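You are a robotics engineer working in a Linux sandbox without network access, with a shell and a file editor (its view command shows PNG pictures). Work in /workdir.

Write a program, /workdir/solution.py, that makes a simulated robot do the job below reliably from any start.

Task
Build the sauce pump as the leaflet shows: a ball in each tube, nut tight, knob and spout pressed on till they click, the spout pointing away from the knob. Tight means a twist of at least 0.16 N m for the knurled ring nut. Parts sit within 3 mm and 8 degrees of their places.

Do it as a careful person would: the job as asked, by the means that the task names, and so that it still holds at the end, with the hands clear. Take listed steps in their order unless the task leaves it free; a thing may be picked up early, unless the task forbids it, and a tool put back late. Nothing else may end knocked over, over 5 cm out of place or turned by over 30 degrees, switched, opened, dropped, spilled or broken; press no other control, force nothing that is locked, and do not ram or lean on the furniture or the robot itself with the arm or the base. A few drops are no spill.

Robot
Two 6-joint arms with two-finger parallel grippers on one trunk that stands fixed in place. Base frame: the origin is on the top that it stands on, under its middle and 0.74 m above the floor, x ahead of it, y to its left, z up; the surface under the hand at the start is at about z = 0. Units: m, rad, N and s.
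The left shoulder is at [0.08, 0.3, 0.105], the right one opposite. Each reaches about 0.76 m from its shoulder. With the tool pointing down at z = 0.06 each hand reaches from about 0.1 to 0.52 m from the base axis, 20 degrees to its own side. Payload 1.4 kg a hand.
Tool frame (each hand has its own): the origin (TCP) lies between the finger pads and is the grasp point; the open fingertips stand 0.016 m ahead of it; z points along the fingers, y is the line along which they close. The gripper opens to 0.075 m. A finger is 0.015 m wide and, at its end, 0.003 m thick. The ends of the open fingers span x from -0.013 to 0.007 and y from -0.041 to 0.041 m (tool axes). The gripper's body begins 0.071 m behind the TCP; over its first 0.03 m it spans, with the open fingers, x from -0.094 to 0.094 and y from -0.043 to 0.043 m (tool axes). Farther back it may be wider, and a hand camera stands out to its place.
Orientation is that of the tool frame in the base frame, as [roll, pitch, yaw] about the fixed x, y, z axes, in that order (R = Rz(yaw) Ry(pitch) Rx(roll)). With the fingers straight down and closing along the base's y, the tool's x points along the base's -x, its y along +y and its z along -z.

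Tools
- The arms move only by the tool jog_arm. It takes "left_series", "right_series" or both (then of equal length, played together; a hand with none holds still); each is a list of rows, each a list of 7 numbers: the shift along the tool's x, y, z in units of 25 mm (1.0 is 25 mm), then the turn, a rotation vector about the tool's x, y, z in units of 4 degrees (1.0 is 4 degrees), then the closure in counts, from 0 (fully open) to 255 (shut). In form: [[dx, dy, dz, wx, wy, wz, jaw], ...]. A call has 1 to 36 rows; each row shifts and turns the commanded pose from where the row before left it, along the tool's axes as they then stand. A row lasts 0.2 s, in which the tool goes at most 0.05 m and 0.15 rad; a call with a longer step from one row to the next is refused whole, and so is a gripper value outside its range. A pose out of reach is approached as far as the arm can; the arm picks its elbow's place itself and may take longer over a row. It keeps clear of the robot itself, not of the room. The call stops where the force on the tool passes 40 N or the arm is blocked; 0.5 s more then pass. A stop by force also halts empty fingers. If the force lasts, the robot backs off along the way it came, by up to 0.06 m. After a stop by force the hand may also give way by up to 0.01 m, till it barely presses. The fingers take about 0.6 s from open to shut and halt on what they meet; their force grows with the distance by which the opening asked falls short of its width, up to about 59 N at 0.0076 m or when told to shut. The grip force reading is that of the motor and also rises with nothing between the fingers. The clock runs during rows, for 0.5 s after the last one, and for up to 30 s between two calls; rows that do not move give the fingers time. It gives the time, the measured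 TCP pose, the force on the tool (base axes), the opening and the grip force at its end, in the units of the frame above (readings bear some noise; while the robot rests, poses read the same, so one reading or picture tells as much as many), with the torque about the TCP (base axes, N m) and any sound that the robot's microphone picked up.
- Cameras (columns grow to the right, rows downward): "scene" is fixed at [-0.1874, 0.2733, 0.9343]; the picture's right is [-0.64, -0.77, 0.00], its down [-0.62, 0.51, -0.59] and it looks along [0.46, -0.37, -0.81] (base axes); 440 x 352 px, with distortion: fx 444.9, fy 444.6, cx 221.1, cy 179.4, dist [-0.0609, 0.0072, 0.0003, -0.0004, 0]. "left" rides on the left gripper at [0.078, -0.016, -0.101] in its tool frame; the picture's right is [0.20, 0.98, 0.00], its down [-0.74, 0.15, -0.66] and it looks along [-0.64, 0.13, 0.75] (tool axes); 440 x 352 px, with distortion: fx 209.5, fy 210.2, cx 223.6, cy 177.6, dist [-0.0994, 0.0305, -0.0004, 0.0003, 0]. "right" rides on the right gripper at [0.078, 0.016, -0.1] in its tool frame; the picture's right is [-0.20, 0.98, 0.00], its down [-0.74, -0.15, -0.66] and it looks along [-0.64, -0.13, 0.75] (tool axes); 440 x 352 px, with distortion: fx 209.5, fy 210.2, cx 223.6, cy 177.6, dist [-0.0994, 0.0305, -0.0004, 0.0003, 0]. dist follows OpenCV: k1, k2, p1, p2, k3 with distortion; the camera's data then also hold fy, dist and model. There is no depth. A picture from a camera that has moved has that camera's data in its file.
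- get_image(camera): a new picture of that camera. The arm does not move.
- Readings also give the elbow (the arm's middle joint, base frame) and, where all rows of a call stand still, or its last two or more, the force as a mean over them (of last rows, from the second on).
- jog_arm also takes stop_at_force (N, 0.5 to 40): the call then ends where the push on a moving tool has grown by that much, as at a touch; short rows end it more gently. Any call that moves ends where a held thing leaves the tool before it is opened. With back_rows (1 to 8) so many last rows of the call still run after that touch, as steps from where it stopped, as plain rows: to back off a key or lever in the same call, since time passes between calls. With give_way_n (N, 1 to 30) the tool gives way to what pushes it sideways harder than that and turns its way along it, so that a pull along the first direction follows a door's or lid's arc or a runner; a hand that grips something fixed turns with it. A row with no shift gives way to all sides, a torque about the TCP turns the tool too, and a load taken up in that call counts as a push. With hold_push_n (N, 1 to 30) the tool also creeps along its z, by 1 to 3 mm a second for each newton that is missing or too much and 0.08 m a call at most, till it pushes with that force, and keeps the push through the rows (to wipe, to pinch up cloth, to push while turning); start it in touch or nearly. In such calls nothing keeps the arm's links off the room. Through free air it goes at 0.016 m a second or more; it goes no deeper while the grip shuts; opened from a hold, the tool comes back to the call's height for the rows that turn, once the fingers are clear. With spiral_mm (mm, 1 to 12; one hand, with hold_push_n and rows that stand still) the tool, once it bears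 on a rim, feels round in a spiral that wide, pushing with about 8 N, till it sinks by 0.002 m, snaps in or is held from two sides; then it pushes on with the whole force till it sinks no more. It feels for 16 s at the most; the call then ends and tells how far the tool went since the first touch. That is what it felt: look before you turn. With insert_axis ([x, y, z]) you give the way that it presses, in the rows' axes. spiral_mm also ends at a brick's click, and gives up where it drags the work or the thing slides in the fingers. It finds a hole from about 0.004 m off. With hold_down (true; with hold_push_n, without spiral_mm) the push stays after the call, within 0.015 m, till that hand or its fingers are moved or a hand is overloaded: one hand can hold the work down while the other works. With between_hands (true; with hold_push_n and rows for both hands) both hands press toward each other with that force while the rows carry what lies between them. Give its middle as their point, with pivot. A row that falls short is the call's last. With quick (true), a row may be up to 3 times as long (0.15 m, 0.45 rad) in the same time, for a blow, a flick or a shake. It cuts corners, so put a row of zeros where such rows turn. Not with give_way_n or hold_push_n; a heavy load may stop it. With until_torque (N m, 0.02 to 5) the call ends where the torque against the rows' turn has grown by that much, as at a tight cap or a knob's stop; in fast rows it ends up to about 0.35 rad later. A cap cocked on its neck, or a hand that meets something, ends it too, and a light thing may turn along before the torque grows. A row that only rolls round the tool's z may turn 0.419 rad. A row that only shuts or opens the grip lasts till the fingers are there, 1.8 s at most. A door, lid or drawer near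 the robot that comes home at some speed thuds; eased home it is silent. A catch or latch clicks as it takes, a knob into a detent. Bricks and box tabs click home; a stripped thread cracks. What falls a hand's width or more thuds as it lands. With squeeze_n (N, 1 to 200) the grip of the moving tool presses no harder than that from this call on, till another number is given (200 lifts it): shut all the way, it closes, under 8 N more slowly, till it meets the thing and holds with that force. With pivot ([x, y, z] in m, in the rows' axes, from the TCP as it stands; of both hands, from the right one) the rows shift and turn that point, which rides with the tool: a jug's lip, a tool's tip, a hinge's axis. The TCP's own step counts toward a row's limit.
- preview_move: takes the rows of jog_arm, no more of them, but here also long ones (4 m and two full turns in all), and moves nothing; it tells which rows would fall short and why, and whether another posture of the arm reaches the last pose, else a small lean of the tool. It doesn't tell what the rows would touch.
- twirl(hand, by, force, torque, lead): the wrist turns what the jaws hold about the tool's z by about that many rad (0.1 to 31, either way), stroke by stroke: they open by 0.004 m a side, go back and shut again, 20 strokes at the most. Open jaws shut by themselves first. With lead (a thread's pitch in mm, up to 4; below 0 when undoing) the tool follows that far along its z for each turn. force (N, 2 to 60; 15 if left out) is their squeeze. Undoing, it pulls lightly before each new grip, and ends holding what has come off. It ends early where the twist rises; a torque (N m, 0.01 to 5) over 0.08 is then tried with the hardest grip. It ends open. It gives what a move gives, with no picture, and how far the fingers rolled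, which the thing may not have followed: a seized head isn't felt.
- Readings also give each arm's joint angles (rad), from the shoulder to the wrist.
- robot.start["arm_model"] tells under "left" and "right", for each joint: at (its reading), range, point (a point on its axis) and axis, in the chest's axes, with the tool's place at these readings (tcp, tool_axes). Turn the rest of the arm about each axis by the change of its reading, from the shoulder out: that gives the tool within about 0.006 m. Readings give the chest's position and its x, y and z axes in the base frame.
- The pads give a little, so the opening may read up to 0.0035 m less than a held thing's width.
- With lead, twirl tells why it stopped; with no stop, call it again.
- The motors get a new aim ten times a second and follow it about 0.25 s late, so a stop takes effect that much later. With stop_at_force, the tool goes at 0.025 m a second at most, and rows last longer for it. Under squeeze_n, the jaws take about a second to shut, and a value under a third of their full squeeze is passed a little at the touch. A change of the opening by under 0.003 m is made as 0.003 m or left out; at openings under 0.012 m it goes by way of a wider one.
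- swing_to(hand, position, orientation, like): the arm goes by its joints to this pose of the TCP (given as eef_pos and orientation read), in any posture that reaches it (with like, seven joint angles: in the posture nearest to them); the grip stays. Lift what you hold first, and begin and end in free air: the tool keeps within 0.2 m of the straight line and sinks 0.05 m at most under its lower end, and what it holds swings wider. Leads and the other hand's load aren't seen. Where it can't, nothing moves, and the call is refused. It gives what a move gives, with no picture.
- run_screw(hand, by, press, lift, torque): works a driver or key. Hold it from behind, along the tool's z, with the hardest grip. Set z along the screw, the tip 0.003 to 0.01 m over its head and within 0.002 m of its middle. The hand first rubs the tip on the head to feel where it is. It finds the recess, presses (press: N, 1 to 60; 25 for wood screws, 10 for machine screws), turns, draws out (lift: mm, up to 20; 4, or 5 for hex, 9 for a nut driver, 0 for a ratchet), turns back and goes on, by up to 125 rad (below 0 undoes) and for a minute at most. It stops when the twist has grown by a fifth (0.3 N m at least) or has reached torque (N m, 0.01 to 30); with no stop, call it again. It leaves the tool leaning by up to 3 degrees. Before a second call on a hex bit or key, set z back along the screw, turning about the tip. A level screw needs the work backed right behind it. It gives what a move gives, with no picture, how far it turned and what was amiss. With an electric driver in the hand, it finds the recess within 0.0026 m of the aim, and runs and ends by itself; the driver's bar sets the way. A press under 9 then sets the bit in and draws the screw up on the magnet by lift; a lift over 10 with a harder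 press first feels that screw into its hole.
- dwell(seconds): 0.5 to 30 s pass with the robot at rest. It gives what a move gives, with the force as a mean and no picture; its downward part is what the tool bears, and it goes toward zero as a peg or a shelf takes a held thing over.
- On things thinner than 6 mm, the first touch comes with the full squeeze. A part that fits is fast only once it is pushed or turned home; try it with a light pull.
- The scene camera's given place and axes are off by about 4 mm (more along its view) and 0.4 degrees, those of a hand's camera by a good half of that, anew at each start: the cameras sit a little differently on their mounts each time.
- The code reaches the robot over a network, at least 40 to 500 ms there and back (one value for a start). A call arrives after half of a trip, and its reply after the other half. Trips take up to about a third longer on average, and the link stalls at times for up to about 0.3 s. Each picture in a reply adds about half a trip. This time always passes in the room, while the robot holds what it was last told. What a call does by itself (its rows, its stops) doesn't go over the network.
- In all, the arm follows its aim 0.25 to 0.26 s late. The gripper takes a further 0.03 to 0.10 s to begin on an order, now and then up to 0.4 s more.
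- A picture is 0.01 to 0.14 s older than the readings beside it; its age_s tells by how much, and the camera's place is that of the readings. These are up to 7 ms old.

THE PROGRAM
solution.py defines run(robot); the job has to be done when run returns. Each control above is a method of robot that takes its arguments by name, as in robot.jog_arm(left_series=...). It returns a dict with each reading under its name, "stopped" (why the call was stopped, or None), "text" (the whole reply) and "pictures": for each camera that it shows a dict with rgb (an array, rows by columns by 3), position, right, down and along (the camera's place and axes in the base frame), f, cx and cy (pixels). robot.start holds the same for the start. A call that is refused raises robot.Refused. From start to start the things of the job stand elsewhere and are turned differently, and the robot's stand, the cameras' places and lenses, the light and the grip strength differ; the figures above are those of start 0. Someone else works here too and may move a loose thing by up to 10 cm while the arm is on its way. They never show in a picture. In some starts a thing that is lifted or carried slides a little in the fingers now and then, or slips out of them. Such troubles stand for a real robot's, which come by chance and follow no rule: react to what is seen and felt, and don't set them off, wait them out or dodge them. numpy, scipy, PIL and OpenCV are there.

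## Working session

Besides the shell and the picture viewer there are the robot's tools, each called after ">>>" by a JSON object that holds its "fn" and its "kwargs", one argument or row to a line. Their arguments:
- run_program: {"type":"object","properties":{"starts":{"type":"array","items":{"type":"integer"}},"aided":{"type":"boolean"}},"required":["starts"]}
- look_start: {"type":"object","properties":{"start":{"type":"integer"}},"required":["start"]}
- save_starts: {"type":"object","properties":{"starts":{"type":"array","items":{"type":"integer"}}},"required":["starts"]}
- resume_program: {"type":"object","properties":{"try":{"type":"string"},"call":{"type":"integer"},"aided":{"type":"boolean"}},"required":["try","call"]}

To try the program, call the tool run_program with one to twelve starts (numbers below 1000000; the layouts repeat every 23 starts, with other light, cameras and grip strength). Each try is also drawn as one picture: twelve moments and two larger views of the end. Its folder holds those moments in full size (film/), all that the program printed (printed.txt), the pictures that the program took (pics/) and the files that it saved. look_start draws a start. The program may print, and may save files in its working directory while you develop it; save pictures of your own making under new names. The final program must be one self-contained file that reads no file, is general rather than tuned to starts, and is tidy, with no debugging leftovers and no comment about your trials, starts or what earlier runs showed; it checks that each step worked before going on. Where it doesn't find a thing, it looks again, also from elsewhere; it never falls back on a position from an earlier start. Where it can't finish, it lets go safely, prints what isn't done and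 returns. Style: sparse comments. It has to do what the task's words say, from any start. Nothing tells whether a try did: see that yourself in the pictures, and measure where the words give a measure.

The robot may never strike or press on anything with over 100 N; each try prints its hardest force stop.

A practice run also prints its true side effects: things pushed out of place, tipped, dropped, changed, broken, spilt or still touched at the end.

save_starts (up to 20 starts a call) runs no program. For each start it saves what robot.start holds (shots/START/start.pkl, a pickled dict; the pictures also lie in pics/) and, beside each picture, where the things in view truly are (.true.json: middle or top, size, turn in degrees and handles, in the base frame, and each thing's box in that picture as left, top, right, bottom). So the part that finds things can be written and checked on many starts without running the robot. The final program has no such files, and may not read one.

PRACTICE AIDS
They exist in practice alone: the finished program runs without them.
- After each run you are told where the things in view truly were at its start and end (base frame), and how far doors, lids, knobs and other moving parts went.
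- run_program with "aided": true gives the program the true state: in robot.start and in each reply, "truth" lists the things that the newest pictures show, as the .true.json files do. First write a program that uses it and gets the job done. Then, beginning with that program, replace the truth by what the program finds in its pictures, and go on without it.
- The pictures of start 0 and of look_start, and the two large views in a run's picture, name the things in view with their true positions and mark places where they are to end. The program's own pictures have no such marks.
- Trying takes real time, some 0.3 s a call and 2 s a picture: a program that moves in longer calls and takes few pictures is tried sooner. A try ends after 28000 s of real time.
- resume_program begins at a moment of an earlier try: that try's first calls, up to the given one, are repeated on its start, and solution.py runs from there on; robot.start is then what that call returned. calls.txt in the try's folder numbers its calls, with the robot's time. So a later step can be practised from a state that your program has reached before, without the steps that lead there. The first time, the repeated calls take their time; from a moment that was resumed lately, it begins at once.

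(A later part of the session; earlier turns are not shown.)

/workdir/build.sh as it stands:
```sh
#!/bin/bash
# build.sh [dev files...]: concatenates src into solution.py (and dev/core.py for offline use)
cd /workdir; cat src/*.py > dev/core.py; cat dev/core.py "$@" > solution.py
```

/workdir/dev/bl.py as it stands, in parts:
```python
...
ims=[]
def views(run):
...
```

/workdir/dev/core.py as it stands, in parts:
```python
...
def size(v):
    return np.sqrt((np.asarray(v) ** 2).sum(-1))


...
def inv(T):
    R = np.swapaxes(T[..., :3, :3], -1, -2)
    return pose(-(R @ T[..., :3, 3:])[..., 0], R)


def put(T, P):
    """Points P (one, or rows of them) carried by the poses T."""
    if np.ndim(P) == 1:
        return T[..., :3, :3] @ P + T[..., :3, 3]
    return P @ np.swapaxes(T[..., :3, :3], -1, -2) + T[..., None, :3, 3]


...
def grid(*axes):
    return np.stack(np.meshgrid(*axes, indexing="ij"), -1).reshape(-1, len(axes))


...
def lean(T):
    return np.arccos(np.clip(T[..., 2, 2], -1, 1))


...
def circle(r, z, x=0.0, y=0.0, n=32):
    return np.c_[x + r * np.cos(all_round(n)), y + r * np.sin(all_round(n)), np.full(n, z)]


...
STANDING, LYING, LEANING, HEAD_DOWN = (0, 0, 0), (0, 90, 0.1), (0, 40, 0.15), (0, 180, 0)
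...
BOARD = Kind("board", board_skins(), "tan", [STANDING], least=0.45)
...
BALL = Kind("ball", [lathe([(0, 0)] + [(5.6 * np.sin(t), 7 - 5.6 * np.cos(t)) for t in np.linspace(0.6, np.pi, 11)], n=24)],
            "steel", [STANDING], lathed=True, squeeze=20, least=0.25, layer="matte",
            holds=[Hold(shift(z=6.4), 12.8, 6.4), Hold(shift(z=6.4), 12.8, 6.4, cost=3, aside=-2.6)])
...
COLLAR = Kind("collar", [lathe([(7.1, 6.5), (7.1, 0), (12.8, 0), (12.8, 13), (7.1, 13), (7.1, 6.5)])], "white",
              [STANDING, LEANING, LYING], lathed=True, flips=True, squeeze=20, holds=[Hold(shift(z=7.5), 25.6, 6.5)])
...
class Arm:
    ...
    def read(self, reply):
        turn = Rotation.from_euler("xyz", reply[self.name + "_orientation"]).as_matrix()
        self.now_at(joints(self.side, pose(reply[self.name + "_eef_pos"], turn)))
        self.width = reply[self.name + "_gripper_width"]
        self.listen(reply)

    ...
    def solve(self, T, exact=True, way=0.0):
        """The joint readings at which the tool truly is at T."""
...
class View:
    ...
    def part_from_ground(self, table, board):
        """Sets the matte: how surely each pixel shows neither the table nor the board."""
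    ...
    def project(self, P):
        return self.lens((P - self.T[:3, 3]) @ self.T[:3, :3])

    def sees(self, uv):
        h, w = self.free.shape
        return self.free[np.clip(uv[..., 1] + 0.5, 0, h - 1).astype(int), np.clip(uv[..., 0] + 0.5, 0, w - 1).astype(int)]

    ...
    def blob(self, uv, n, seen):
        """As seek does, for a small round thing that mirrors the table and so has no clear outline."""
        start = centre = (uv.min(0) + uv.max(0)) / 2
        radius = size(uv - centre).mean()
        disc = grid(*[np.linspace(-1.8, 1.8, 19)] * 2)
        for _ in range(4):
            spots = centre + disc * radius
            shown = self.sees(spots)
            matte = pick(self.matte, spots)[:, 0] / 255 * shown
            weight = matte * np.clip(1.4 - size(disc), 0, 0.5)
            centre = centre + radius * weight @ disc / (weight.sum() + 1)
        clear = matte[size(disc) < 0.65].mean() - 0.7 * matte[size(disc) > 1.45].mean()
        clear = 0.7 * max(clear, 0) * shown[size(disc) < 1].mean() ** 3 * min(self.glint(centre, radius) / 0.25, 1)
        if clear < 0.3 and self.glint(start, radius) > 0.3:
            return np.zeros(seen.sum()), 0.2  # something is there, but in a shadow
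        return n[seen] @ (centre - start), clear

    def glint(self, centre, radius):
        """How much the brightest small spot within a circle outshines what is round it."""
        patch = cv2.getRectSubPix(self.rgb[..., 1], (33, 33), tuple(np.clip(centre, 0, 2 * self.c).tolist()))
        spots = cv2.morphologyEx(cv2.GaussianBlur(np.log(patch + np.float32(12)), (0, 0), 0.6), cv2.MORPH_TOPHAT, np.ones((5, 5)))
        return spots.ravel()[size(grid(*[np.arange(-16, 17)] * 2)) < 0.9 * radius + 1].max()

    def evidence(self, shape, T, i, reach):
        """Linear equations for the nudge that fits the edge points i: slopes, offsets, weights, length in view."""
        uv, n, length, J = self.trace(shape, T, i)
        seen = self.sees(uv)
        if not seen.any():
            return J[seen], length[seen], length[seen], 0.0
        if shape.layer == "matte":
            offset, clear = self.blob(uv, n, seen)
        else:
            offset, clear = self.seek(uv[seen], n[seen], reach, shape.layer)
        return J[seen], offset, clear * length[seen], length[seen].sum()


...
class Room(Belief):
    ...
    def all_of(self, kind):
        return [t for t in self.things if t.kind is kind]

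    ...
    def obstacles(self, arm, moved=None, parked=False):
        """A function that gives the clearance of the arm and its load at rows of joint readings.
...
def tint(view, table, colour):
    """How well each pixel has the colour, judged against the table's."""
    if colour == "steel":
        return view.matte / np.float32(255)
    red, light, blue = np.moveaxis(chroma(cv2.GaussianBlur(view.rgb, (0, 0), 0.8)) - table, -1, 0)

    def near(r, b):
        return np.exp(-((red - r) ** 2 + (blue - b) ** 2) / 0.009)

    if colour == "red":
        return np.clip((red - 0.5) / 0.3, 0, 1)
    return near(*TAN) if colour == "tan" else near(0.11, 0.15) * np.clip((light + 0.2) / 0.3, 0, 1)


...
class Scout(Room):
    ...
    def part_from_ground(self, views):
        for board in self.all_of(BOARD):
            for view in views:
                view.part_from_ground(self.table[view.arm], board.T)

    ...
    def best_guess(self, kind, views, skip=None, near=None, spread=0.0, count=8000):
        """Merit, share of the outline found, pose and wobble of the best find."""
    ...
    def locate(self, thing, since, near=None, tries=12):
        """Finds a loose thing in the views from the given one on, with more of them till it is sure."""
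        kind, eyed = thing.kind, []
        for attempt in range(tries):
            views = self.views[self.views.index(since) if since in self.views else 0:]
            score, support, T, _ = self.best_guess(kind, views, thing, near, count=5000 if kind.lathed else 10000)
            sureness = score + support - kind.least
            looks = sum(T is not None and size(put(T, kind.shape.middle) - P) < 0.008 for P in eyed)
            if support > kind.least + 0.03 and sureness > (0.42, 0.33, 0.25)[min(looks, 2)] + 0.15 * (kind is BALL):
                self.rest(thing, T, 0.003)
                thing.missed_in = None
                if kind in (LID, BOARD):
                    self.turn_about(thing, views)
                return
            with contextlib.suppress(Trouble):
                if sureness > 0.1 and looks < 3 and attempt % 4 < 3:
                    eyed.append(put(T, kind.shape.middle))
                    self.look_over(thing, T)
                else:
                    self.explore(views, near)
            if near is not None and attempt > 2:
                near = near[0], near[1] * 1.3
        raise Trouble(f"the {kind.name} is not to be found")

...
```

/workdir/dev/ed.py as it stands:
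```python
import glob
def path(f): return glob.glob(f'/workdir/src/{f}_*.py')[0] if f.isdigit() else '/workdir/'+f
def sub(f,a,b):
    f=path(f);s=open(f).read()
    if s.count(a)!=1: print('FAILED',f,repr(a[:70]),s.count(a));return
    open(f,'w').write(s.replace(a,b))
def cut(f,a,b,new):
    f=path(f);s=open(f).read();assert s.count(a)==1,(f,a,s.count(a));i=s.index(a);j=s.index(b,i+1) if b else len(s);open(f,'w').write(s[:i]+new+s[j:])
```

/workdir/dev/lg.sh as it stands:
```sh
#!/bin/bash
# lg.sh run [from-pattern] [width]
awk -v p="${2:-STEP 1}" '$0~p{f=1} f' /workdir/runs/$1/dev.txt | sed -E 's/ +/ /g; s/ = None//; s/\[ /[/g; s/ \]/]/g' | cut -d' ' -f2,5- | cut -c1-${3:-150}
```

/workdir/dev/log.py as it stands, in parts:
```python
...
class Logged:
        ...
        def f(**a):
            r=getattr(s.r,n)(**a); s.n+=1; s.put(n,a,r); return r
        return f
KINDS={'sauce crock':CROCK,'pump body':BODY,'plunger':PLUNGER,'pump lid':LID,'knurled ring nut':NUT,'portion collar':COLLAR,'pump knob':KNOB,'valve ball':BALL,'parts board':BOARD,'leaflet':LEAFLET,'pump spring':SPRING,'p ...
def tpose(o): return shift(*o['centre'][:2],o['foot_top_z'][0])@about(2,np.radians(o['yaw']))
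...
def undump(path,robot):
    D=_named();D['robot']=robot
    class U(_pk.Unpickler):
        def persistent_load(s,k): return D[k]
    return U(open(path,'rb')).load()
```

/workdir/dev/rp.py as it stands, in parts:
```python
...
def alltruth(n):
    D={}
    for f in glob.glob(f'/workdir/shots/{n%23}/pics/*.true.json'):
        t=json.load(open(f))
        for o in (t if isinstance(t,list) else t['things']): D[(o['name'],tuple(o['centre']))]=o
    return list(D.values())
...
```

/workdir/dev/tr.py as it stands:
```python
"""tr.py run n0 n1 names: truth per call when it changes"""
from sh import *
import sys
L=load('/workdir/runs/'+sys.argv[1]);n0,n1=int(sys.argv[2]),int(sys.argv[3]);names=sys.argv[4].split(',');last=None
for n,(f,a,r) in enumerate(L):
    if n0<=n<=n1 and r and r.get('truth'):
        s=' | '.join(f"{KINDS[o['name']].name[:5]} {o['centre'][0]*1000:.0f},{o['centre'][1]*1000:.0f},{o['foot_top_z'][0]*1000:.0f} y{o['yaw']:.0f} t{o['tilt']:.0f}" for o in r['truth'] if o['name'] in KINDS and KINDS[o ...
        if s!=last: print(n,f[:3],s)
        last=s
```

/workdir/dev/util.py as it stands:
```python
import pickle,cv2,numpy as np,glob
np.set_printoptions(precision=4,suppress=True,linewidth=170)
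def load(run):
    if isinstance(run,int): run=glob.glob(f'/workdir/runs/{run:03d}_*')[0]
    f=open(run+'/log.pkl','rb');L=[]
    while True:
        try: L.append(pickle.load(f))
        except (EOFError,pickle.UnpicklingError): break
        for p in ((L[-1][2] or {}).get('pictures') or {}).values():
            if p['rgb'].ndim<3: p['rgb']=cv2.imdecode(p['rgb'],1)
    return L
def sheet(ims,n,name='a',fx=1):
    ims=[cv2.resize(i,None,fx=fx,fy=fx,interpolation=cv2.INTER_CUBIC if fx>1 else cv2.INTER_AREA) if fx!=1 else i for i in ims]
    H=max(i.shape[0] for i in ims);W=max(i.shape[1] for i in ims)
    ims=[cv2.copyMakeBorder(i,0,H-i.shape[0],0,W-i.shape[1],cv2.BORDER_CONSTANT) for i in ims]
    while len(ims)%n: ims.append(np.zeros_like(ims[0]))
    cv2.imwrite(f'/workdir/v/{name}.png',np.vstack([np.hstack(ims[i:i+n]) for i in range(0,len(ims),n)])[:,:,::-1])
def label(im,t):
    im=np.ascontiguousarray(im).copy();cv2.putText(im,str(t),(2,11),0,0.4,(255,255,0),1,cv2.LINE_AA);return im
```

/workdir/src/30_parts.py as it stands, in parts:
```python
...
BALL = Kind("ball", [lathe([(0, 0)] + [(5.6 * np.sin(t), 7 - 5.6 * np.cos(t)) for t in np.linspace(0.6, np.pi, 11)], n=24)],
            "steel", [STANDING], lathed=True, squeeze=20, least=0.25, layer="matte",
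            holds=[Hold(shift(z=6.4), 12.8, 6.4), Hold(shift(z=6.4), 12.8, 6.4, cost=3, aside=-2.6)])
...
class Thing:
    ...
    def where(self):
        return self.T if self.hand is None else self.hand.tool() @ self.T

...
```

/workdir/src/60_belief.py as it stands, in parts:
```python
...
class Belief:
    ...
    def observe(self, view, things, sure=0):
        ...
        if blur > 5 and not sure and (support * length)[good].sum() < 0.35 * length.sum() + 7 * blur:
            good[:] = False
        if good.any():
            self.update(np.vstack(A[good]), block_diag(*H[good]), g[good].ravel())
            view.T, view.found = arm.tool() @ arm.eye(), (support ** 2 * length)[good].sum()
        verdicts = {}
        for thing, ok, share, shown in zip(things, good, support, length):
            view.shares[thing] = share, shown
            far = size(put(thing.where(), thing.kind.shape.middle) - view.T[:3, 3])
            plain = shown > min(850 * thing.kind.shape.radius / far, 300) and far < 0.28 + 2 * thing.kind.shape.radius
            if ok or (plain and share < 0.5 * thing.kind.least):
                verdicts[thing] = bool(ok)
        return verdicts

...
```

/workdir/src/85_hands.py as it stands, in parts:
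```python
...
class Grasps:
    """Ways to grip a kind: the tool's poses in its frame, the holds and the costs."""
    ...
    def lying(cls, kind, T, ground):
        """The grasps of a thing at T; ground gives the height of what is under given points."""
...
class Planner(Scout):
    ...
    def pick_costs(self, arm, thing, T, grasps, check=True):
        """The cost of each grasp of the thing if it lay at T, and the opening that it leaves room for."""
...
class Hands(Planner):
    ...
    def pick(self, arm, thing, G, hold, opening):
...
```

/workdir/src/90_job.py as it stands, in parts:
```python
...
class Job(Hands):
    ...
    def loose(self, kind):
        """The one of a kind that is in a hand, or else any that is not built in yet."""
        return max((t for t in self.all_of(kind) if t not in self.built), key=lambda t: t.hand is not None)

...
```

```bash
cd /workdir; cat dev/ms.py | head -40; dev/py tr.py 025_start0 0 300 ball,board | head; dev/py ms.py -p025 0:43 0:45 0:52 0:54 -x1.6
```

```text
"""ms.py run:n run:n .. overlays from several runs"""
from sh import *
import sys,functools
a=sys.argv[1:];opt={x[1]:x[2:] for x in a if x[0]=='-'};a=[x for x in a if x[0]!='-'];ims=[];fx=float(opt.get('x',1.2))
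ld=functools.cache(lambda r:(load('/workdir/runs/'+r),shots(r)))
for x in a:
    run,n=x.split(':');n=int(n);L,S=ld(run if '_' in run else opt['p']+'_start'+run)
    while not (L[n][2] and L[n][2].get('pictures')): n-=1
    pic=list(L[n][2]['pictures'].values())[0];s=[s for s in S if s[0]==n]
    if s and 'r' not in opt:
        s=s[0 if 'f' in opt else -1];im=overlay(mkview(pic,s[1]),[(BY[k].shape,T) for k,T in s[2]],fx)
    else: im=cv2.resize(pic['rgb'],None,fx=fx,fy=fx,interpolation=cv2.INTER_CUBIC)
    ims.append(label(im,f'{run}:{n}'))
sheet(ims,int(opt.get('n',3)))
0 sta ball 424,-326,10 y-98 t0 | ball 368,-292,10 y-168 t0 | board 449,-400,0 y-80 t0
14 jog ball 424,-326,10 y-98 t0 | ball 368,-292,10 y-168 t0
15 get 
16 jog board 449,-400,0 y-80 t0
17 get ball 368,-292,10 y-168 t0 | board 449,-400,0 y-80 t0
19 get ball 424,-326,10 y-98 t0 | ball 368,-292,10 y-168 t0 | board 449,-400,0 y-80 t0
20 jog ball 424,-326,10 y-98 t0 | ball 368,-292,10 y-168 t0
22 jog ball 424,-326,10 y-98 t0 | ball 368,-292,10 y-168 t0 | board 449,-400,0 y-80 t0
25 get board 449,-400,0 y-80 t0
27 get ball 424,-326,10 y-98 t0 | ball 368,-292,10 y-168 t0 | board 449,-400,0 y-80 t0
```

View /workdir/v/a.png

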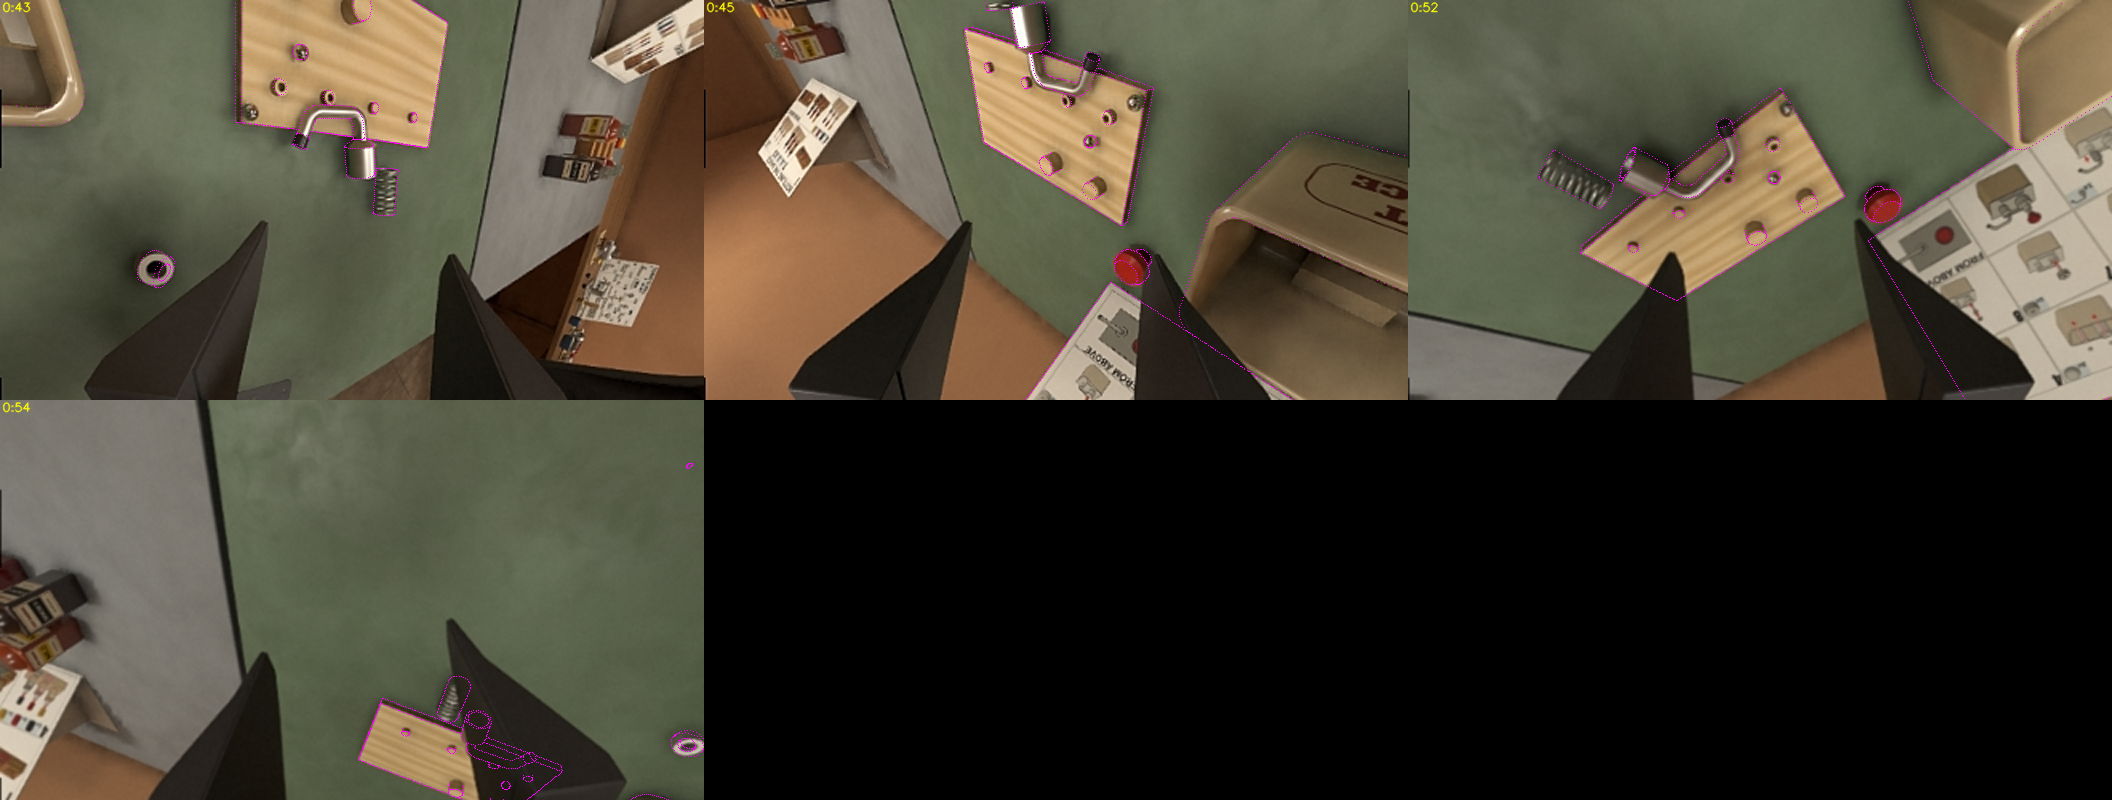

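```bash
cd /workdir; cat dev/sh.py dev/rp.py; cat dev/bl2.py | head -40
```

```text
"""sh.py run n1 n2 ... : overlay of believed things on the pictures at those calls (last fit); -z crop zoom"""
from rp import *
import sys
def shots(run):
    f=open(f'/workdir/runs/{run}/shots.pkl','rb');S=[]
    while True:
        try:S.append(pickle.load(f))
        except Exception:break
    return S
BY={k.name:k for k in KINDS.values()}
class A0: pass
def mkview(pic,T):
    v=View.__new__(View);v.rgb=pic['rgb'];v.f=np.array([pic['f'],pic.get('fy',pic['f'])]);v.c=np.array([pic['cx'],pic['cy']]);v.k=np.asarray(pic['dist'],float);v.T=T;v.others=[];v.free=np.ones(v.rgb.shape[:2],bool);return v
if __name__=='__main__':
    a=sys.argv[1:];opt={x[1]:x[2:] for x in a if x[0]=='-'};a=[x for x in a if x[0]!='-']
    run=a[0];L=load('/workdir/runs/'+run);S=shots(run);ims=[]
    fx=float(opt.get('x',1.5));box=[int(x) for x in opt['c'].split(',')] if 'c' in opt else None
    for n in map(int,a[1:]):
        pic=list(L[n][2]['pictures'].values())[0]
        s=[s for s in S if s[0]==n]
        if s and 'r' not in opt:
            s=s[0 if 'f' in opt else -1];v=mkview(pic,s[1]);im=overlay(v,[(BY[k].shape,T) for k,T in s[2]],fx)
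        else: im=cv2.resize(pic['rgb'],None,fx=fx,fy=fx,interpolation=cv2.INTER_CUBIC)
        if box: im=im[int(box[1]*fx):int(box[3]*fx),int(box[0]*fx):int(box[2]*fx)]
        ims.append(label(im,n))
    sheet(ims,int(opt.get('n',2)))
"""offline replay helpers"""
from util import *
import core as C, json
from core import *
exec(open('/workdir/dev/log.py').read())
class Stub:
    def __init__(s,L): s.start=L[0][2]; s.next=None
    def get_image(s,camera): return s.next
def alltruth(n):
    D={}
    for f in glob.glob(f'/workdir/shots/{n%23}/pics/*.true.json'):
        t=json.load(open(f))
        for o in (t if isinstance(t,list) else t['things']): D[(o['name'],tuple(o['centre']))]=o
    return list(D.values())
def logtruth(L):
    D={}
    for n,a,r in L:
        for o in r.get('truth') or []:
            k=o['name']
            if k in KINDS and not any(p['name']==k and size(np.subtract(p['centre'],o['centre']))<.004 for p in D.values()): D[len(D)]=o
    return list(D.values())
def replay(L,room,upto=None):
    for i,(n,a,r) in enumerate(L[:upto]):
        if n=='get_image' and a['camera']!='scene':
            room.robot.next=r
            v=room.photograph(room.arms[a['camera']=='right']); v.i=i
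            yield v
        elif n in('jog_arm','swing_to'):
            for arm in room.arms:
                if arm.name+'_series' in a or a.get('hand')==arm.name: arm.read(r)
def overlay(v,things,fx=2,col=(255,0,255),T=None):
    im=cv2.resize(v.rgb,None,fx=fx,fy=fx,interpolation=cv2.INTER_CUBIC)
    sol=[(t.kind.shape,t.where()) if hasattr(t,'kind') else t for t in things]
    for k,(sh,T) in enumerate(sol):
        i=v.visible_edges(sh,T,[s for j,s in enumerate(sol) if j!=k])
        P=put(T,sh.P[i]);uv=v.project(P);uv=uv[v.sees(uv)]
        for u in ((uv+.5)*fx-.5).round().astype(int):
            if 0<=u[1]<im.shape[0] and 0<=u[0]<im.shape[1]: im[u[1],u[0]]=col
    return im
ORD=[CROCK,BOARD,LEAFLET,KNOB,BODY,LID,NUT,COLLAR,PLUNGER,SPRING,SPOUT,BALL]
def calibrated(path):
    L=load(path);room=Room(Stub(L));tr=logtruth(L)
    for o in tr:
        if o['tilt']<3 and KINDS[o['name']] not in (SPRING,BALL): room.add(KINDS[o['name']],tpose(o),resting(.0005,.006))
    V=[]
    for v in replay(L,room):
        if not any(w.arm is v.arm for w in V): room.sight_fingers(v)
        v.res=room.observe(v,room.things)
        V.append(v)
    return room,V,tr
from bl import *
import collections
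R=collections.defaultdict(list)
for run in sys.argv[1:]:
    st=undump(f'../runs/{run}/state1.pkl',None);balls=[put(t.T,BALL.shape.middle) for t in st.all_of(BALL)];B=st.all_of(BOARD)[0].T
    for n,v,things,job in views(run):
        g=np.log(v.rgb[...,1:].mean(2).astype(np.float32)+12);g=cv2.GaussianBlur(g,(0,0),.6)
        hat=cv2.morphologyEx(g,cv2.MORPH_TOPHAT,np.ones((5,5)))
        def val(c):
            uv=v.project(c);far=size(c-v.T[:3,3])
            if not v.sees(uv) or far>.45 or v.hidden(c[None],[(t.kind.shape,t.T) for t in st.things if t.kind not in(BALL,BOARD)])[0]: return
            return far,pick(hat,uv+grid(*[np.linspace(-.8,.8,9)]*2)*210*.0056/far).max()
        for k,T in things:
            c=put(T,BALL.shape.middle)
            if k=='ball' and min(size(np.array(balls)-c))<.012 and (r:=val(c)): R['ball',min(int(r[0]*10),4)].append(r[1])
        for x,y,r_,z in PEGS:
            if r:=val(put(B,np.array([x,y,z-3])/1000)): R['peg',min(int(r[0]*10),4)].append(r[1])
        if r:=val(put(B,np.array([.05,.03,.017]))): R['wood',min(int(r[0]*10),4)].append(r[1])
        if r:=val(balls[0]+[.03,0,0]): R['table',min(int(r[0]*10),4)].append(r[1])
for k in sorted(R): print(k,len(R[k]),np.percentile(R[k],[0,10,50,90,100]).round(2))
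```

```bash
cd /workdir; cat dev/bl.py | head -30
```

```text
"""bl.py runs..: crops of the balls with matte and support"""
import sys
from rp import *
ims=[]
def views(run):
    L=load(f'../runs/{run}');job=undump(f'../runs/{run}/state1.pkl',None)
    f=open(f'../runs/{run}/shots.pkl','rb');S={}
    while 1:
        try: s=pickle.load(f);S[s[0]]=s
        except EOFError: break
    for n,(_,T,things,_) in S.items():
        if L[n][0]!='get_image': continue
        name=L[n][1]['camera'];arm=job.arms[name=='right']
        arm.width=[r[name+'_gripper_width'] for _,_,r in L[:n] if name+'_gripper_width' in r][-1]
        v=View(L[n][2]['pictures'][name],arm,[]);v.T=T
        yield n,v,things,job
if __name__=='__main__':
  for run in sys.argv[1:]:
    for n,v,things,job in views(run):
        for k,T in things:
            c=put(T,BALL.shape.middle);uv=v.project(c);far=size(c-v.T[:3,3])
            if k=='ball' and far<.2 and v.sees(uv) and n>45:
                v.part_from_ground(job.table[v.arm],[T for k,T in things if k=='board'][0])
                r=fit([(v,BALL.shape,T,[])],np.diag([.001]*3+[0]*3)**2)
                cut=lambda im:cv2.resize(cv2.getRectSubPix(im,(44,44),tuple(uv)),None,fx=1.5,fy=1.5)
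                im=np.vstack([cut(v.rgb),cut(np.dstack([v.matte]*3))]);cv2.putText(im,f'{n} {r[3][0]*100:.0f}',(0,10),0,.35,(255,255,0));ims.append(im)
  sheet(ims,19,fx=1)
```

```bash
cd /workdir; ./build.sh; cat > dev/gl.py <<'E'
import sys
from bl import *
old=C.tint
def new(view,table,colour):
    if colour!='steel': return old(view,table,colour)
    g=cv2.GaussianBlur(np.log(view.rgb[...,1]+np.float32(12)),(0,0),.6)
    hat=cv2.morphologyEx(g,cv2.MORPH_TOPHAT,np.ones((5,5)))
    gl=cv2.dilate(np.clip((hat-.15)/.25,0,1),cv2.getStructuringElement(cv2.MORPH_ELLIPSE,(7,7)))
    m=view.matte/np.float32(255)
    return np.maximum(m,gl) if MODE==1 else (m+gl)/2 if MODE==2 else np.maximum(m*.6,gl)
for run in sys.argv[1:]:
    lines=open(f'../runs/{run}/dev.txt').read().splitlines()
    end=[int(l.split()[0]) for l in lines if 'STEP 1 ' in l][0];beg=max([int(l.split()[0]) for l in lines if 'TROUBLE' in l and int(l.split()[0])<end]+[0])
    V=[]
    for n,v,things,job in views(run):
        if n>end: break
        if n>beg: v.part_from_ground(job.table[v.arm],job.all_of(BOARD)[0].T);V.append(v)
    out=[]
    for MODE in range(4):
        C.tint=new if MODE else old;o=[]
        for skip in job.all_of(BALL)+[None]:
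            s,sup,T,_=job.best_guess(BALL,V,skip,count=5000)
            ok=T is not None and skip is not None and size(T[:2,3]-skip.T[:2,3])<.005
            o.append(f"{s:.2f}/{sup:.2f}{'' if ok else '!'}")
        out.append(' '.join(o))
    print(run,len(V),' | '.join(out),flush=True)
E
(timeout 560 dev/py gl.py 025_start0 025_start1 025_start7 025_start10 025_start13 025_start14 025_start15 025_start16 025_start17 > /tmp/g1 &
timeout 560 dev/py gl.py 025_start27 024_start3 024_start4 024_start5 024_start6 024_start8 024_start9 024_start11 024_start12 > /tmp/g2; wait); sleep 5; cat /tmp/g1 /tmp/g2
```

```text
025_start0 15 0.53/0.67 0.16/0.53 0.00/0.00! | 0.64/0.67 0.28/0.53 0.00/0.00! | 0.57/0.67 0.21/0.53 0.00/0.00! | 0.62/0.67 0.27/0.53 0.00/0.00!
025_start1 12 0.41/0.64 0.56/0.48 0.11/0.00! | 0.42/0.65 0.58/0.48 0.11/0.00! | 0.39/0.61 0.49/0.48 0.00/0.00! | 0.38/0.64 0.49/0.48 0.06/0.01!
025_start7 13 0.52/0.67 0.23/0.51 0.19/0.04! | 0.53/0.67 0.41/0.52 0.19/0.03! | 0.50/0.67 0.31/0.52 0.08/0.04! | 0.50/0.67 0.41/0.52 0.10/0.05!
025_start10 12 0.52/0.69 0.59/0.52 0.00/0.00! | 0.51/0.69 0.59/0.52 0.00/0.00! | 0.45/0.69 0.59/0.52 0.00/0.00! | 0.44/0.69 0.58/0.52 0.00/0.00!
025_start13 16 0.56/0.61 0.31/0.51 0.09/0.35! | 0.55/0.61 0.36/0.52 0.04/0.36! | 0.50/0.62 0.35/0.52 0.00/0.00! | 0.49/0.61 0.37/0.52 0.06/0.31!
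025_start14 13 0.66/0.64 0.24/0.56 0.10/0.12! | 0.67/0.64 0.30/0.56 0.11/0.10! | 0.58/0.64 0.22/0.56 0.06/0.12! | 0.57/0.64 0.25/0.56 0.07/0.09!
025_start15 15 0.55/0.58 0.25/0.54 0.09/0.02! | 0.54/0.58 0.31/0.54 0.08/0.03! | 0.43/0.58 0.23/0.54 0.06/0.02! | 0.41/0.58 0.26/0.54 0.06/0.02!
025_start16 12 0.57/0.66 0.50/0.58 0.14/0.02! | 0.57/0.66 0.52/0.58 0.12/0.01! | 0.52/0.66 0.43/0.58 0.00/0.00! | 0.49/0.66 0.43/0.58 0.05/0.01!
025_start17 12 0.67/0.67 0.53/0.58 0.00/0.00! | 0.66/0.67 0.52/0.58 0.00/0.00! | 0.61/0.67 0.51/0.58 0.00/0.00! | 0.61/0.67 0.50/0.58 0.05/0.02!
025_start27 12 0.54/0.68 0.48/0.64 0.17/0.16! | 0.54/0.68 0.47/0.64 0.17/0.18! | 0.53/0.68 0.44/0.64 0.00/0.00! | 0.54/0.68 0.43/0.64 0.05/0.18!
024_start3 15 0.55/0.44 0.40/0.49 0.13/0.08! | 0.55/0.44 0.49/0.49 0.12/0.07! | 0.51/0.44 0.41/0.49 0.00/0.00! | 0.50/0.44 0.45/0.49 0.04/0.03!
024_start4 13 0.58/0.69 0.43/0.64 0.24/0.01! | 0.59/0.69 0.44/0.64 0.23/0.01! | 0.56/0.69 0.39/0.64 0.10/0.02! | 0.56/0.69 0.40/0.64 0.11/0.03!
024_start5 12 0.58/0.68 0.43/0.68 0.09/0.09! | 0.58/0.68 0.42/0.68 0.07/0.10! | 0.54/0.68 0.38/0.68 0.00/0.00! | 0.52/0.68 0.35/0.68 0.00/0.00!
024_start6 12 0.54/0.64 0.49/0.66 0.06/0.11! | 0.53/0.64 0.49/0.66 0.00/0.00! | 0.50/0.64 0.48/0.66 0.06/0.04! | 0.49/0.64 0.47/0.66 0.07/0.03!
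024_start8 14 0.64/0.66 0.58/0.62 0.00/0.00! | 0.63/0.66 0.59/0.62 0.08/0.02! | 0.56/0.66 0.47/0.62 0.00/0.00! | 0.53/0.66 0.46/0.62 0.00/0.00!
024_start9 13 0.68/0.62 0.41/0.52 0.14/0.00! | 0.68/0.62 0.40/0.52 0.14/0.00! | 0.62/0.62 0.32/0.52 0.07/0.00! | 0.62/0.62 0.31/0.52 0.07/0.00!
024_start11 12 0.59/0.65 0.34/0.53 0.06/0.01! | 0.60/0.65 0.38/0.53 0.00/0.00! | 0.54/0.65 0.32/0.54 0.00/0.00! | 0.56/0.65 0.35/0.53 0.00/0.00!
024_start12 13 0.58/0.68 0.55/0.60 0.08/0.08! | 0.57/0.68 0.56/0.52 0.10/0.06! | 0.54/0.68 0.53/0.60 0.00/0.00! | 0.53/0.68 0.54/0.52 0.03/0.07!
```

```bash
cd /workdir; dev/py - <<'E'
from ed import *
cut('50','    def glint(self, centre, radius):','    def evidence(','''    @functools.cached_property
    def glints(self):
        """How much each pixel outshines those round it."""
        tone = cv2.GaussianBlur(np.log(self.rgb[..., 1] + np.float32(12)), (0, 0), 0.6)
        return cv2.morphologyEx(tone, cv2.MORPH_TOPHAT, np.ones((5, 5)))

    def glint(self, centre, radius):
        disc = grid(*[np.arange(-16, 17)] * 2)
        return pick(self.glints, np.round(centre) + disc[size(disc) < 0.9 * radius + 1]).max()

''')
sub('80','''        return view.matte / np.float32(255)
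''','''        return view.matte / np.float32(255)
    if colour == "mirror":
        halos = cv2.dilate(view.glints, cv2.getStructuringElement(cv2.MORPH_ELLIPSE, (7, 7)))
        return np.clip((halos - 0.15) / 0.25, view.matte / np.float32(255), 1)
''')
sub('30','''            "steel", [STANDING], lathed=True, squeeze=20, least=0.25, layer="matte",''','''            "mirror", [STANDING], lathed=True, squeeze=20, least=0.25, layer="matte",''')
sub('80','''sureness > (0.42, 0.33, 0.25)[min(looks, 2)] + 0.15 * (kind is BALL):''','''sureness > (0.42, 0.33, 0.25)[min(looks, 2)] * (1.3 if kind is BALL else 1):''')
E
grep -n "ball-\|TROUBLE\|STEP" runs/025_start0/dev.txt | sed -E 's/ +/ /g' | cut -d' ' -f2,5- | cut -c1-170
```

```text
0 ==== STEP 0 finding the parts
69 TROUBLE the ball is not to be found
139 TROUBLE the ball is not to be found
209 TROUBLE the ball is not to be found
257 ==== STEP 1 body in the crock
288 ==== STEP 2 ball in the big tube
293 look right ball = True boar+55 croc+46 knob+67 spou+37 ball-9 ball+59/0.3mm P46
293 TROUBLE the ball has moved
309 look right ball = True boar+55 spou+48 ball-10 P0
309 TROUBLE the ball has moved
312 look right ball = True boar+63 knob+54 spou+42 ball-12/0.0mm P0
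314 look right ball = True boar+55 knob+60 spou+40 ball-12 ball-8/0.2mm P0
314 TROUBLE the ball has moved
324 look right ball = True boar+65 ball-9 ball+54/0.3mm P0
343 ==== STEP 3 ball in the small tube
369 ==== STEP 4 spring
389 TROUBLE the right arm does not reach
448 TROUBLE the right arm does not reach
455 TROUBLE the right arm does not reach
513 ==== STEP 5 plunger
540 ==== STEP 6 lid
576 ==== STEP 7 nut on
617 ==== STEP 8 nut tight
766 ==== STEP 9 first collar
804 ==== STEP 10 second collar
842 ==== STEP 11 knob on
868 ==== STEP 12 knob clicked
885 ==== STEP 13 spout on
914 ==== STEP 14 spout turned and clicked
938 ==== STEP 15 hands clear
```

```bash
cd /workdir; dev/py - <<'E'
from bl import *
for n,v,things,job in views('025_start0'):
    if n in (293,296,298,300,309,312,314,324,346,350):
        B=[T for k,T in things if k=='board'][0];v.part_from_ground(job.table[v.arm],B)
        for k,T in things:
            c=put(T,BALL.shape.middle);uv=v.project(c)
            if k=='ball' and c[0]<.39 and v.sees(uv):
                cut=lambda im:cv2.resize(cv2.getRectSubPix(im,(44,44),tuple(uv)),None,fx=3,fy=3)
                r=210*.0056/size(c-v.T[:3,3])
                im=np.vstack([cut(v.rgb),cut(np.dstack([v.matte]*3))]);cv2.circle(im,(66,66),int(3*r),(255,0,255));cv2.putText(im,f'{n} {v.glint(uv,r):.2f}',(0,14),0,.5,(255,255,0));ims.append(im)
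sheet(ims,10,fx=1)
E
dev/lg.sh 025_start0 "STEP 4" 150 | grep -v "height\|reach T" | head -60
```

```text
369 ==== STEP 4 spring
370 plan spring seat = (right T[-0.6 5.2 45.3]l120y-83 . 0.046 seat 5) T[-0.6 5.2 45.3]l120y-83
370 > pick right spring T[-0.6 5.2 45.3]l120y-83 . 0.046
372 look right spring = True leaf+88 boar+58 knob+52 spou+45 spri+42/1.2mm P0
374 REFIT spring 0.41>0.49 [-2.7 -1.4 1.3 -0.2 2. -0.8]
374 look right spring = True leaf+87 boar+61 knob+56 spou+36 spri+41/0.3mm P0
377 look right spring = True leaf+86 boar+58 knob+57 spou+39 spri+38/0.2mm P0
380 look right spring = True leaf+80 boar+58 knob+53 spou+44 spri+32/0.3mm P0
381 set_jaw 0 25 w 26.2
383 look right spring = True leaf+82 boar+57 knob+57 spou+43 spri+57/0.8mm P0 held T[-36.4 -0.1 25.7]l119y-87
383 plan spring seat = (right T[-0.6 4.6 44.3]l119y-83 . 0.000 seat 5) T[-0.6 4.6 44.3]l119y-83
383 > lower right seat 5
386 look right spring = True leaf+95 croc+80 lid+54 body+40 plun+51 nut+52 coll+63 spri+33/0.5mm P60 held T[-36.5 -0.2 25.3]l119y-87
386 REFIT spring 0.33>0.54 [-2.3 1. -6.3 -0.4 -9.8 -1.4]
389 look right spring leaf+95 croc+90 lid+47 body+34 plun+46 nut+55 coll+63 P59 held T[-38.8 0.8 19.]l109y-89
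389 REFIT spring 0.15>0.52 [-0.2 0.2 -7.7 0. -8.5 -0.3]
389 !! reach the right arm does not reach
389 TROUBLE the right arm does not reach
392 look right spring leaf+93 boar+68 croc+41 knob+64 spou+46 P41 held T[-39.1 1. 11.4]l100y-90
392 plan spring seat = (right T[-0.5 4.1 40.5]l100y-92 . 0.000 spare 39) T[-0.5 4.1 40.5]l100y-92
392 > lower right spare 39
394 look right spring = True boar+60 spou+56 spri+37/0.5mm P0 held T[-39.6 1. 11.5]l100y-90
394 REFIT spring 0.37>0.50 [2.1 -1. 13.3 0.4 16.2 1.6]
397 look right spring = True boar+58 spou+51 spri+52/0.4mm P0 held T[-37.3 0.3 24.7]l117y-88
399 look right spring = True boar+60 spou+56 spri+57/0.5mm P0 held T[-37.6 0.2 24.3]l116y-87
399 > sink right spare 39 0 0.003
400 sink right spare 39 0 0.003 = True
400 > sink right spare 39 0 0.006
401 sink right spare 39 0 0.006 = True
401 > release right 0.046
402 set_jaw 0.046 w 46.0
404 look right spring = True boar+61 spou+48 spri+63/1.9mm P0
404 plan spring seat = (right T[-0.4 3.1 44.9]l128y-83 . 0.046 seat 21) T[-0.4 3.1 44.9]l128y-83
404 > pick right spring T[-0.4 3.1 44.9]l128y-83 . 0.046
406 look right spring = True boar+64 spou+41 spri+52/0.5mm P0
409 look right spring = True boar+59 spou+54 spri+60/0.2mm P0
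414 look right spring = True boar+65 spri+51/0.5mm P0
415 set_jaw 0 25 w 26.2
417 look right spring = True boar+58 spou+64 spri+42/1.4mm P0 held T[-32.2 -0.1 31.1]l127y-86
417 REFIT spring 0.42>0.51 [2.6 -0. 2.8 0. 4.6 0.]
417 plan spring seat = (right T[-0.7 5.3 44.7]l132y-83 . 0.000 seat 21) T[-0.7 5.3 44.7]l132y-83
417 > lower right seat 21
420 look right spring leaf+94 boar+64 croc+59 knob+57 body+62 coll+77 spou+46 P60 held T[-29.6 -0.1 33.9]l132y-85
420 REFIT spring 0.22>0.44 [-3.5 0.1 -3. -0.2 -6.2 0.1]
420 REFIT crock 0.60>0.71 [-0.5 0.9 0. 0. -0. -0.]
424 look right spring = True leaf+96 boar+69 croc+87 knob+60 body+42 coll+82 spou+43 spri+31/0.6mm P65 held T[-32.7 0.2 30.4]l126y-86
424 REFIT spring 0.31>0.44 [-0.4 -0.2 -2.9 0.2 -3.1 0.1]
428 look right spring = True leaf+96 boar+71 croc+85 knob+59 body+42 coll+80 spou+43 spri+33/1.1mm P63 held T[-32.2 -0.3 27.2]l124y-86
428 REFIT spring 0.33>0.52 [-0.9 0.7 -3.7 0. -3.8 -1.3]
430 look right spring = True leaf+97 boar+71 croc+80 knob+62 body+48 coll+82 spou+42 spri+43/0.7mm P61 held T[-33. 0.6 22.9]l120y-87
430 REFIT spring 0.43>0.65 [-1.2 -0. -3.6 -0.1 -4.6 0.2]
430 > sink right seat 21 0.018 0.003
433 wiggle right T[365.8 -124.8 177.]l115y-24 0.002 0 0 2
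436 wiggle right T[365.8 -124.8 177.7]l115y-24 0.003 0 0.100 3
439 wiggle right T[365.8 -124.8 177.5]l115y-24 0.001 0.070 0 4
442 wiggle right T[365.8 -124.8 177.4]l115y-24 0.003 0.100 0.100 4
443 sink right seat 21 0.018 0.003 = False
445 look right spring = True leaf+97 boar+71 croc+82 knob+64 body+57 spou+43 spri+48/0.0mm P66 held T[-34.2 0.6 19.3]l115y-88
445 REFIT spring 0.48>0.85 [-0.8 0.2 -4.4 -0.1 -5. -0.2]
448 look right spring = True leaf+97 boar+69 knob+62 body+67 spou+44 spri+42/0.1mm P67 held T[-34.8 0.7 14.8]l110y-88
```

View /workdir/v/a.png

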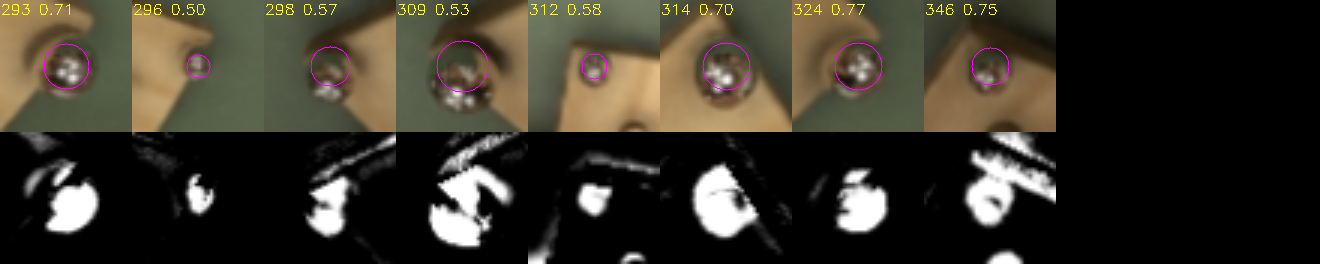

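```bash
cd /workdir; dev/py - <<'E'
from ed import *
sub('50','''        if clear < 0.3 and self.glint(start, radius) > 0.3:
            return np.zeros(seen.sum()), 0.2  # something is there, but in a shadow
''','')
sub('60','''            far = size(put(thing.where(), thing.kind.shape.middle) - view.T[:3, 3])
            plain = shown > min(850 * thing.kind.shape.radius / far, 300) and far < 0.28 + 2 * thing.kind.shape.radius
''','''            middle, radius = put(thing.where(), thing.kind.shape.middle), thing.kind.shape.radius
            far = size(middle - view.T[:3, 3])
            plain = shown > min(850 * radius / far, 300) and far < 0.28 + 2 * radius
            if thing.kind is BALL:
                plain = plain and view.glint(view.project(middle), view.f[0] * radius / far) < 0.3
''')
E
grep -n "radius" src/20_shapes.py; dev/lg.sh 025_start7 "STEP 9" 150 | grep -v "height\|reach T" | sed -n '1,200p' | grep -n "TROUBLE\|plan\|STEP\|pick\|REFIT coll\|best_guess" | head -50; dev/py tr.py 025_start7 0 900 collar,board | head -3;
```

```text
77:        self.radius = size(self.P - self.middle).max()
88:        near = size(np.cross(rays, self.middle - eye)) < self.radius * far
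1:535 ==== STEP 9 first collar
2:535 plan collar seat = (right T[-7.2 -4.1 17.9]l150y-150 . 0.046 seat 10) T[-7.2 -4.1 17.9]l150y-150
3:535 > pick right collar T[-7.2 -4.1 17.9]l150y-150 . 0.046
5:539 REFIT collar 0.47>0.70 [0.3 1.7 -0.2 0. 0. 0.]
10:546 plan collar seat = (right T[-5.9 -3.5 17.7]l149y-150 . 0.000 seat 10) T[-5.9 -3.5 17.7]l149y-150
25:569 ==== STEP 10 second collar
26:569 plan collar seat = (right T[11.5 3.2 7.]l98y16 . 0.046 seat 21) T[11.5 3.2 7.]l98y16
27:569 > pick right collar T[11.5 3.2 7.]l98y16 . 0.046
28:571 REFIT collar 0.27>0.61 [-1.4 -0. -1. -0.3 -1. -0.5]
30:571 !! pick there is no room to grip the collar
31:571 TROUBLE there is no room to grip the collar
32:572 !! plan no hand can take the collar to its place
33:572 TROUBLE no hand can take the collar to its place
37:574 !! plan no hand can take the collar to its place
38:574 TROUBLE no hand can take the collar to its place
42:577 !! plan no hand can take the collar to its place
43:577 TROUBLE no hand can take the collar to its place
47:580 !! plan no hand can take the collar to its place
48:580 TROUBLE no hand can take the collar to its place
52:583 !! plan no hand can take the collar to its place
53:583 TROUBLE no hand can take the collar to its place
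57:586 !! plan no hand can take the collar to its place
58:586 TROUBLE no hand can take the collar to its place
62:589 !! plan no hand can take the collar to its place
63:589 TROUBLE no hand can take the collar to its place
0 sta colla 168,-147,0 y-99 t0 | colla 406,-475,-3 y43 t38 | board 342,-378,0 y-98 t0
20 jog colla 168,-147,0 y-99 t0 | colla 406,-475,-3 y43 t38
22 jog colla 168,-147,0 y-99 t0 | colla 406,-475,-3 y43 t38 | board 342,-378,0 y-98 t0
```

```bash
cd /workdir; ./build.sh; dev/py ms.py -p025 7:571 7:574 7:577 -x1.6; dev/py - <<'E'
from rp import *
job=undump('../runs/025_start7/trouble572.pkl',None)
t=job.loose(COLLAR);B=job.all_of(BOARD)[0].T
print((inv(B)@t.T).round(4),np.degrees(lean(t.T)))
g=Grasps.lying(COLLAR,t.T,job.ground);print(len(g.T))
for arm in job.arms:
    c0,_=job.pick_costs(arm,t,t.T,g,False);c,o=job.pick_costs(arm,t,t.T,g)
    print(arm.name,np.isfinite(c0).sum(),np.isfinite(c).sum())
    i=np.flatnonzero(np.isfinite(c0))
    if len(i):
        cl=job.obstacles(arm,{t:t.T},parked=True);W=t.T@g.T[i]
        r=cl(arm.solve(W),.0256+.007,tips=.008);r2=job.obstacles(arm,{t:None},parked=True)(arm.solve(W),.0256+.007,tips=.008)
        for k in np.argsort(-r)[:12]: print(r[k].round(4),r2[k].round(4),c0[i[k]].round(1),(inv(B)@W[k])[:3,1].round(2),(inv(B)@W[k])[:3,2].round(2),((inv(B)@W[k])[:3,3]*1000).round(1))
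for n in (7,10,13,16,21):
    D=alltruth(n);b=[o for o in D if o['name']=='parts board'][0]
    for o in D:
        if o['name']=='portion collar' and o['tilt']>3: print(n,o['tilt'],put(inv(tpose(b)),np.array(o['centre'])).round(3),o['centre'])
E
```

```text
[[-0.269  0.963  0.005  0.087]
 [-0.773 -0.219  0.595  0.074]
 [ 0.575  0.156  0.803  0.007]
 [ 0.     0.     0.     1.   ]] 36.432748002339856
22
left 0 0
right 1 0
-0.0021 -0.0021 4.1 [-1.   -0.    0.01] [-0.01  0.72 -0.7 ] [86.8 68.8 20. ]
7 38 [0.087 0.077 0.012] [0.406, -0.475, 0.012]
10 40 [-0.009 -0.077  0.013] [0.352, -0.366, 0.013]
13 38 [-0.085 -0.076  0.013] [0.278, -0.392, 0.013]
21 39 [ 0.054 -0.076  0.013] [0.401, -0.455, 0.013]
```

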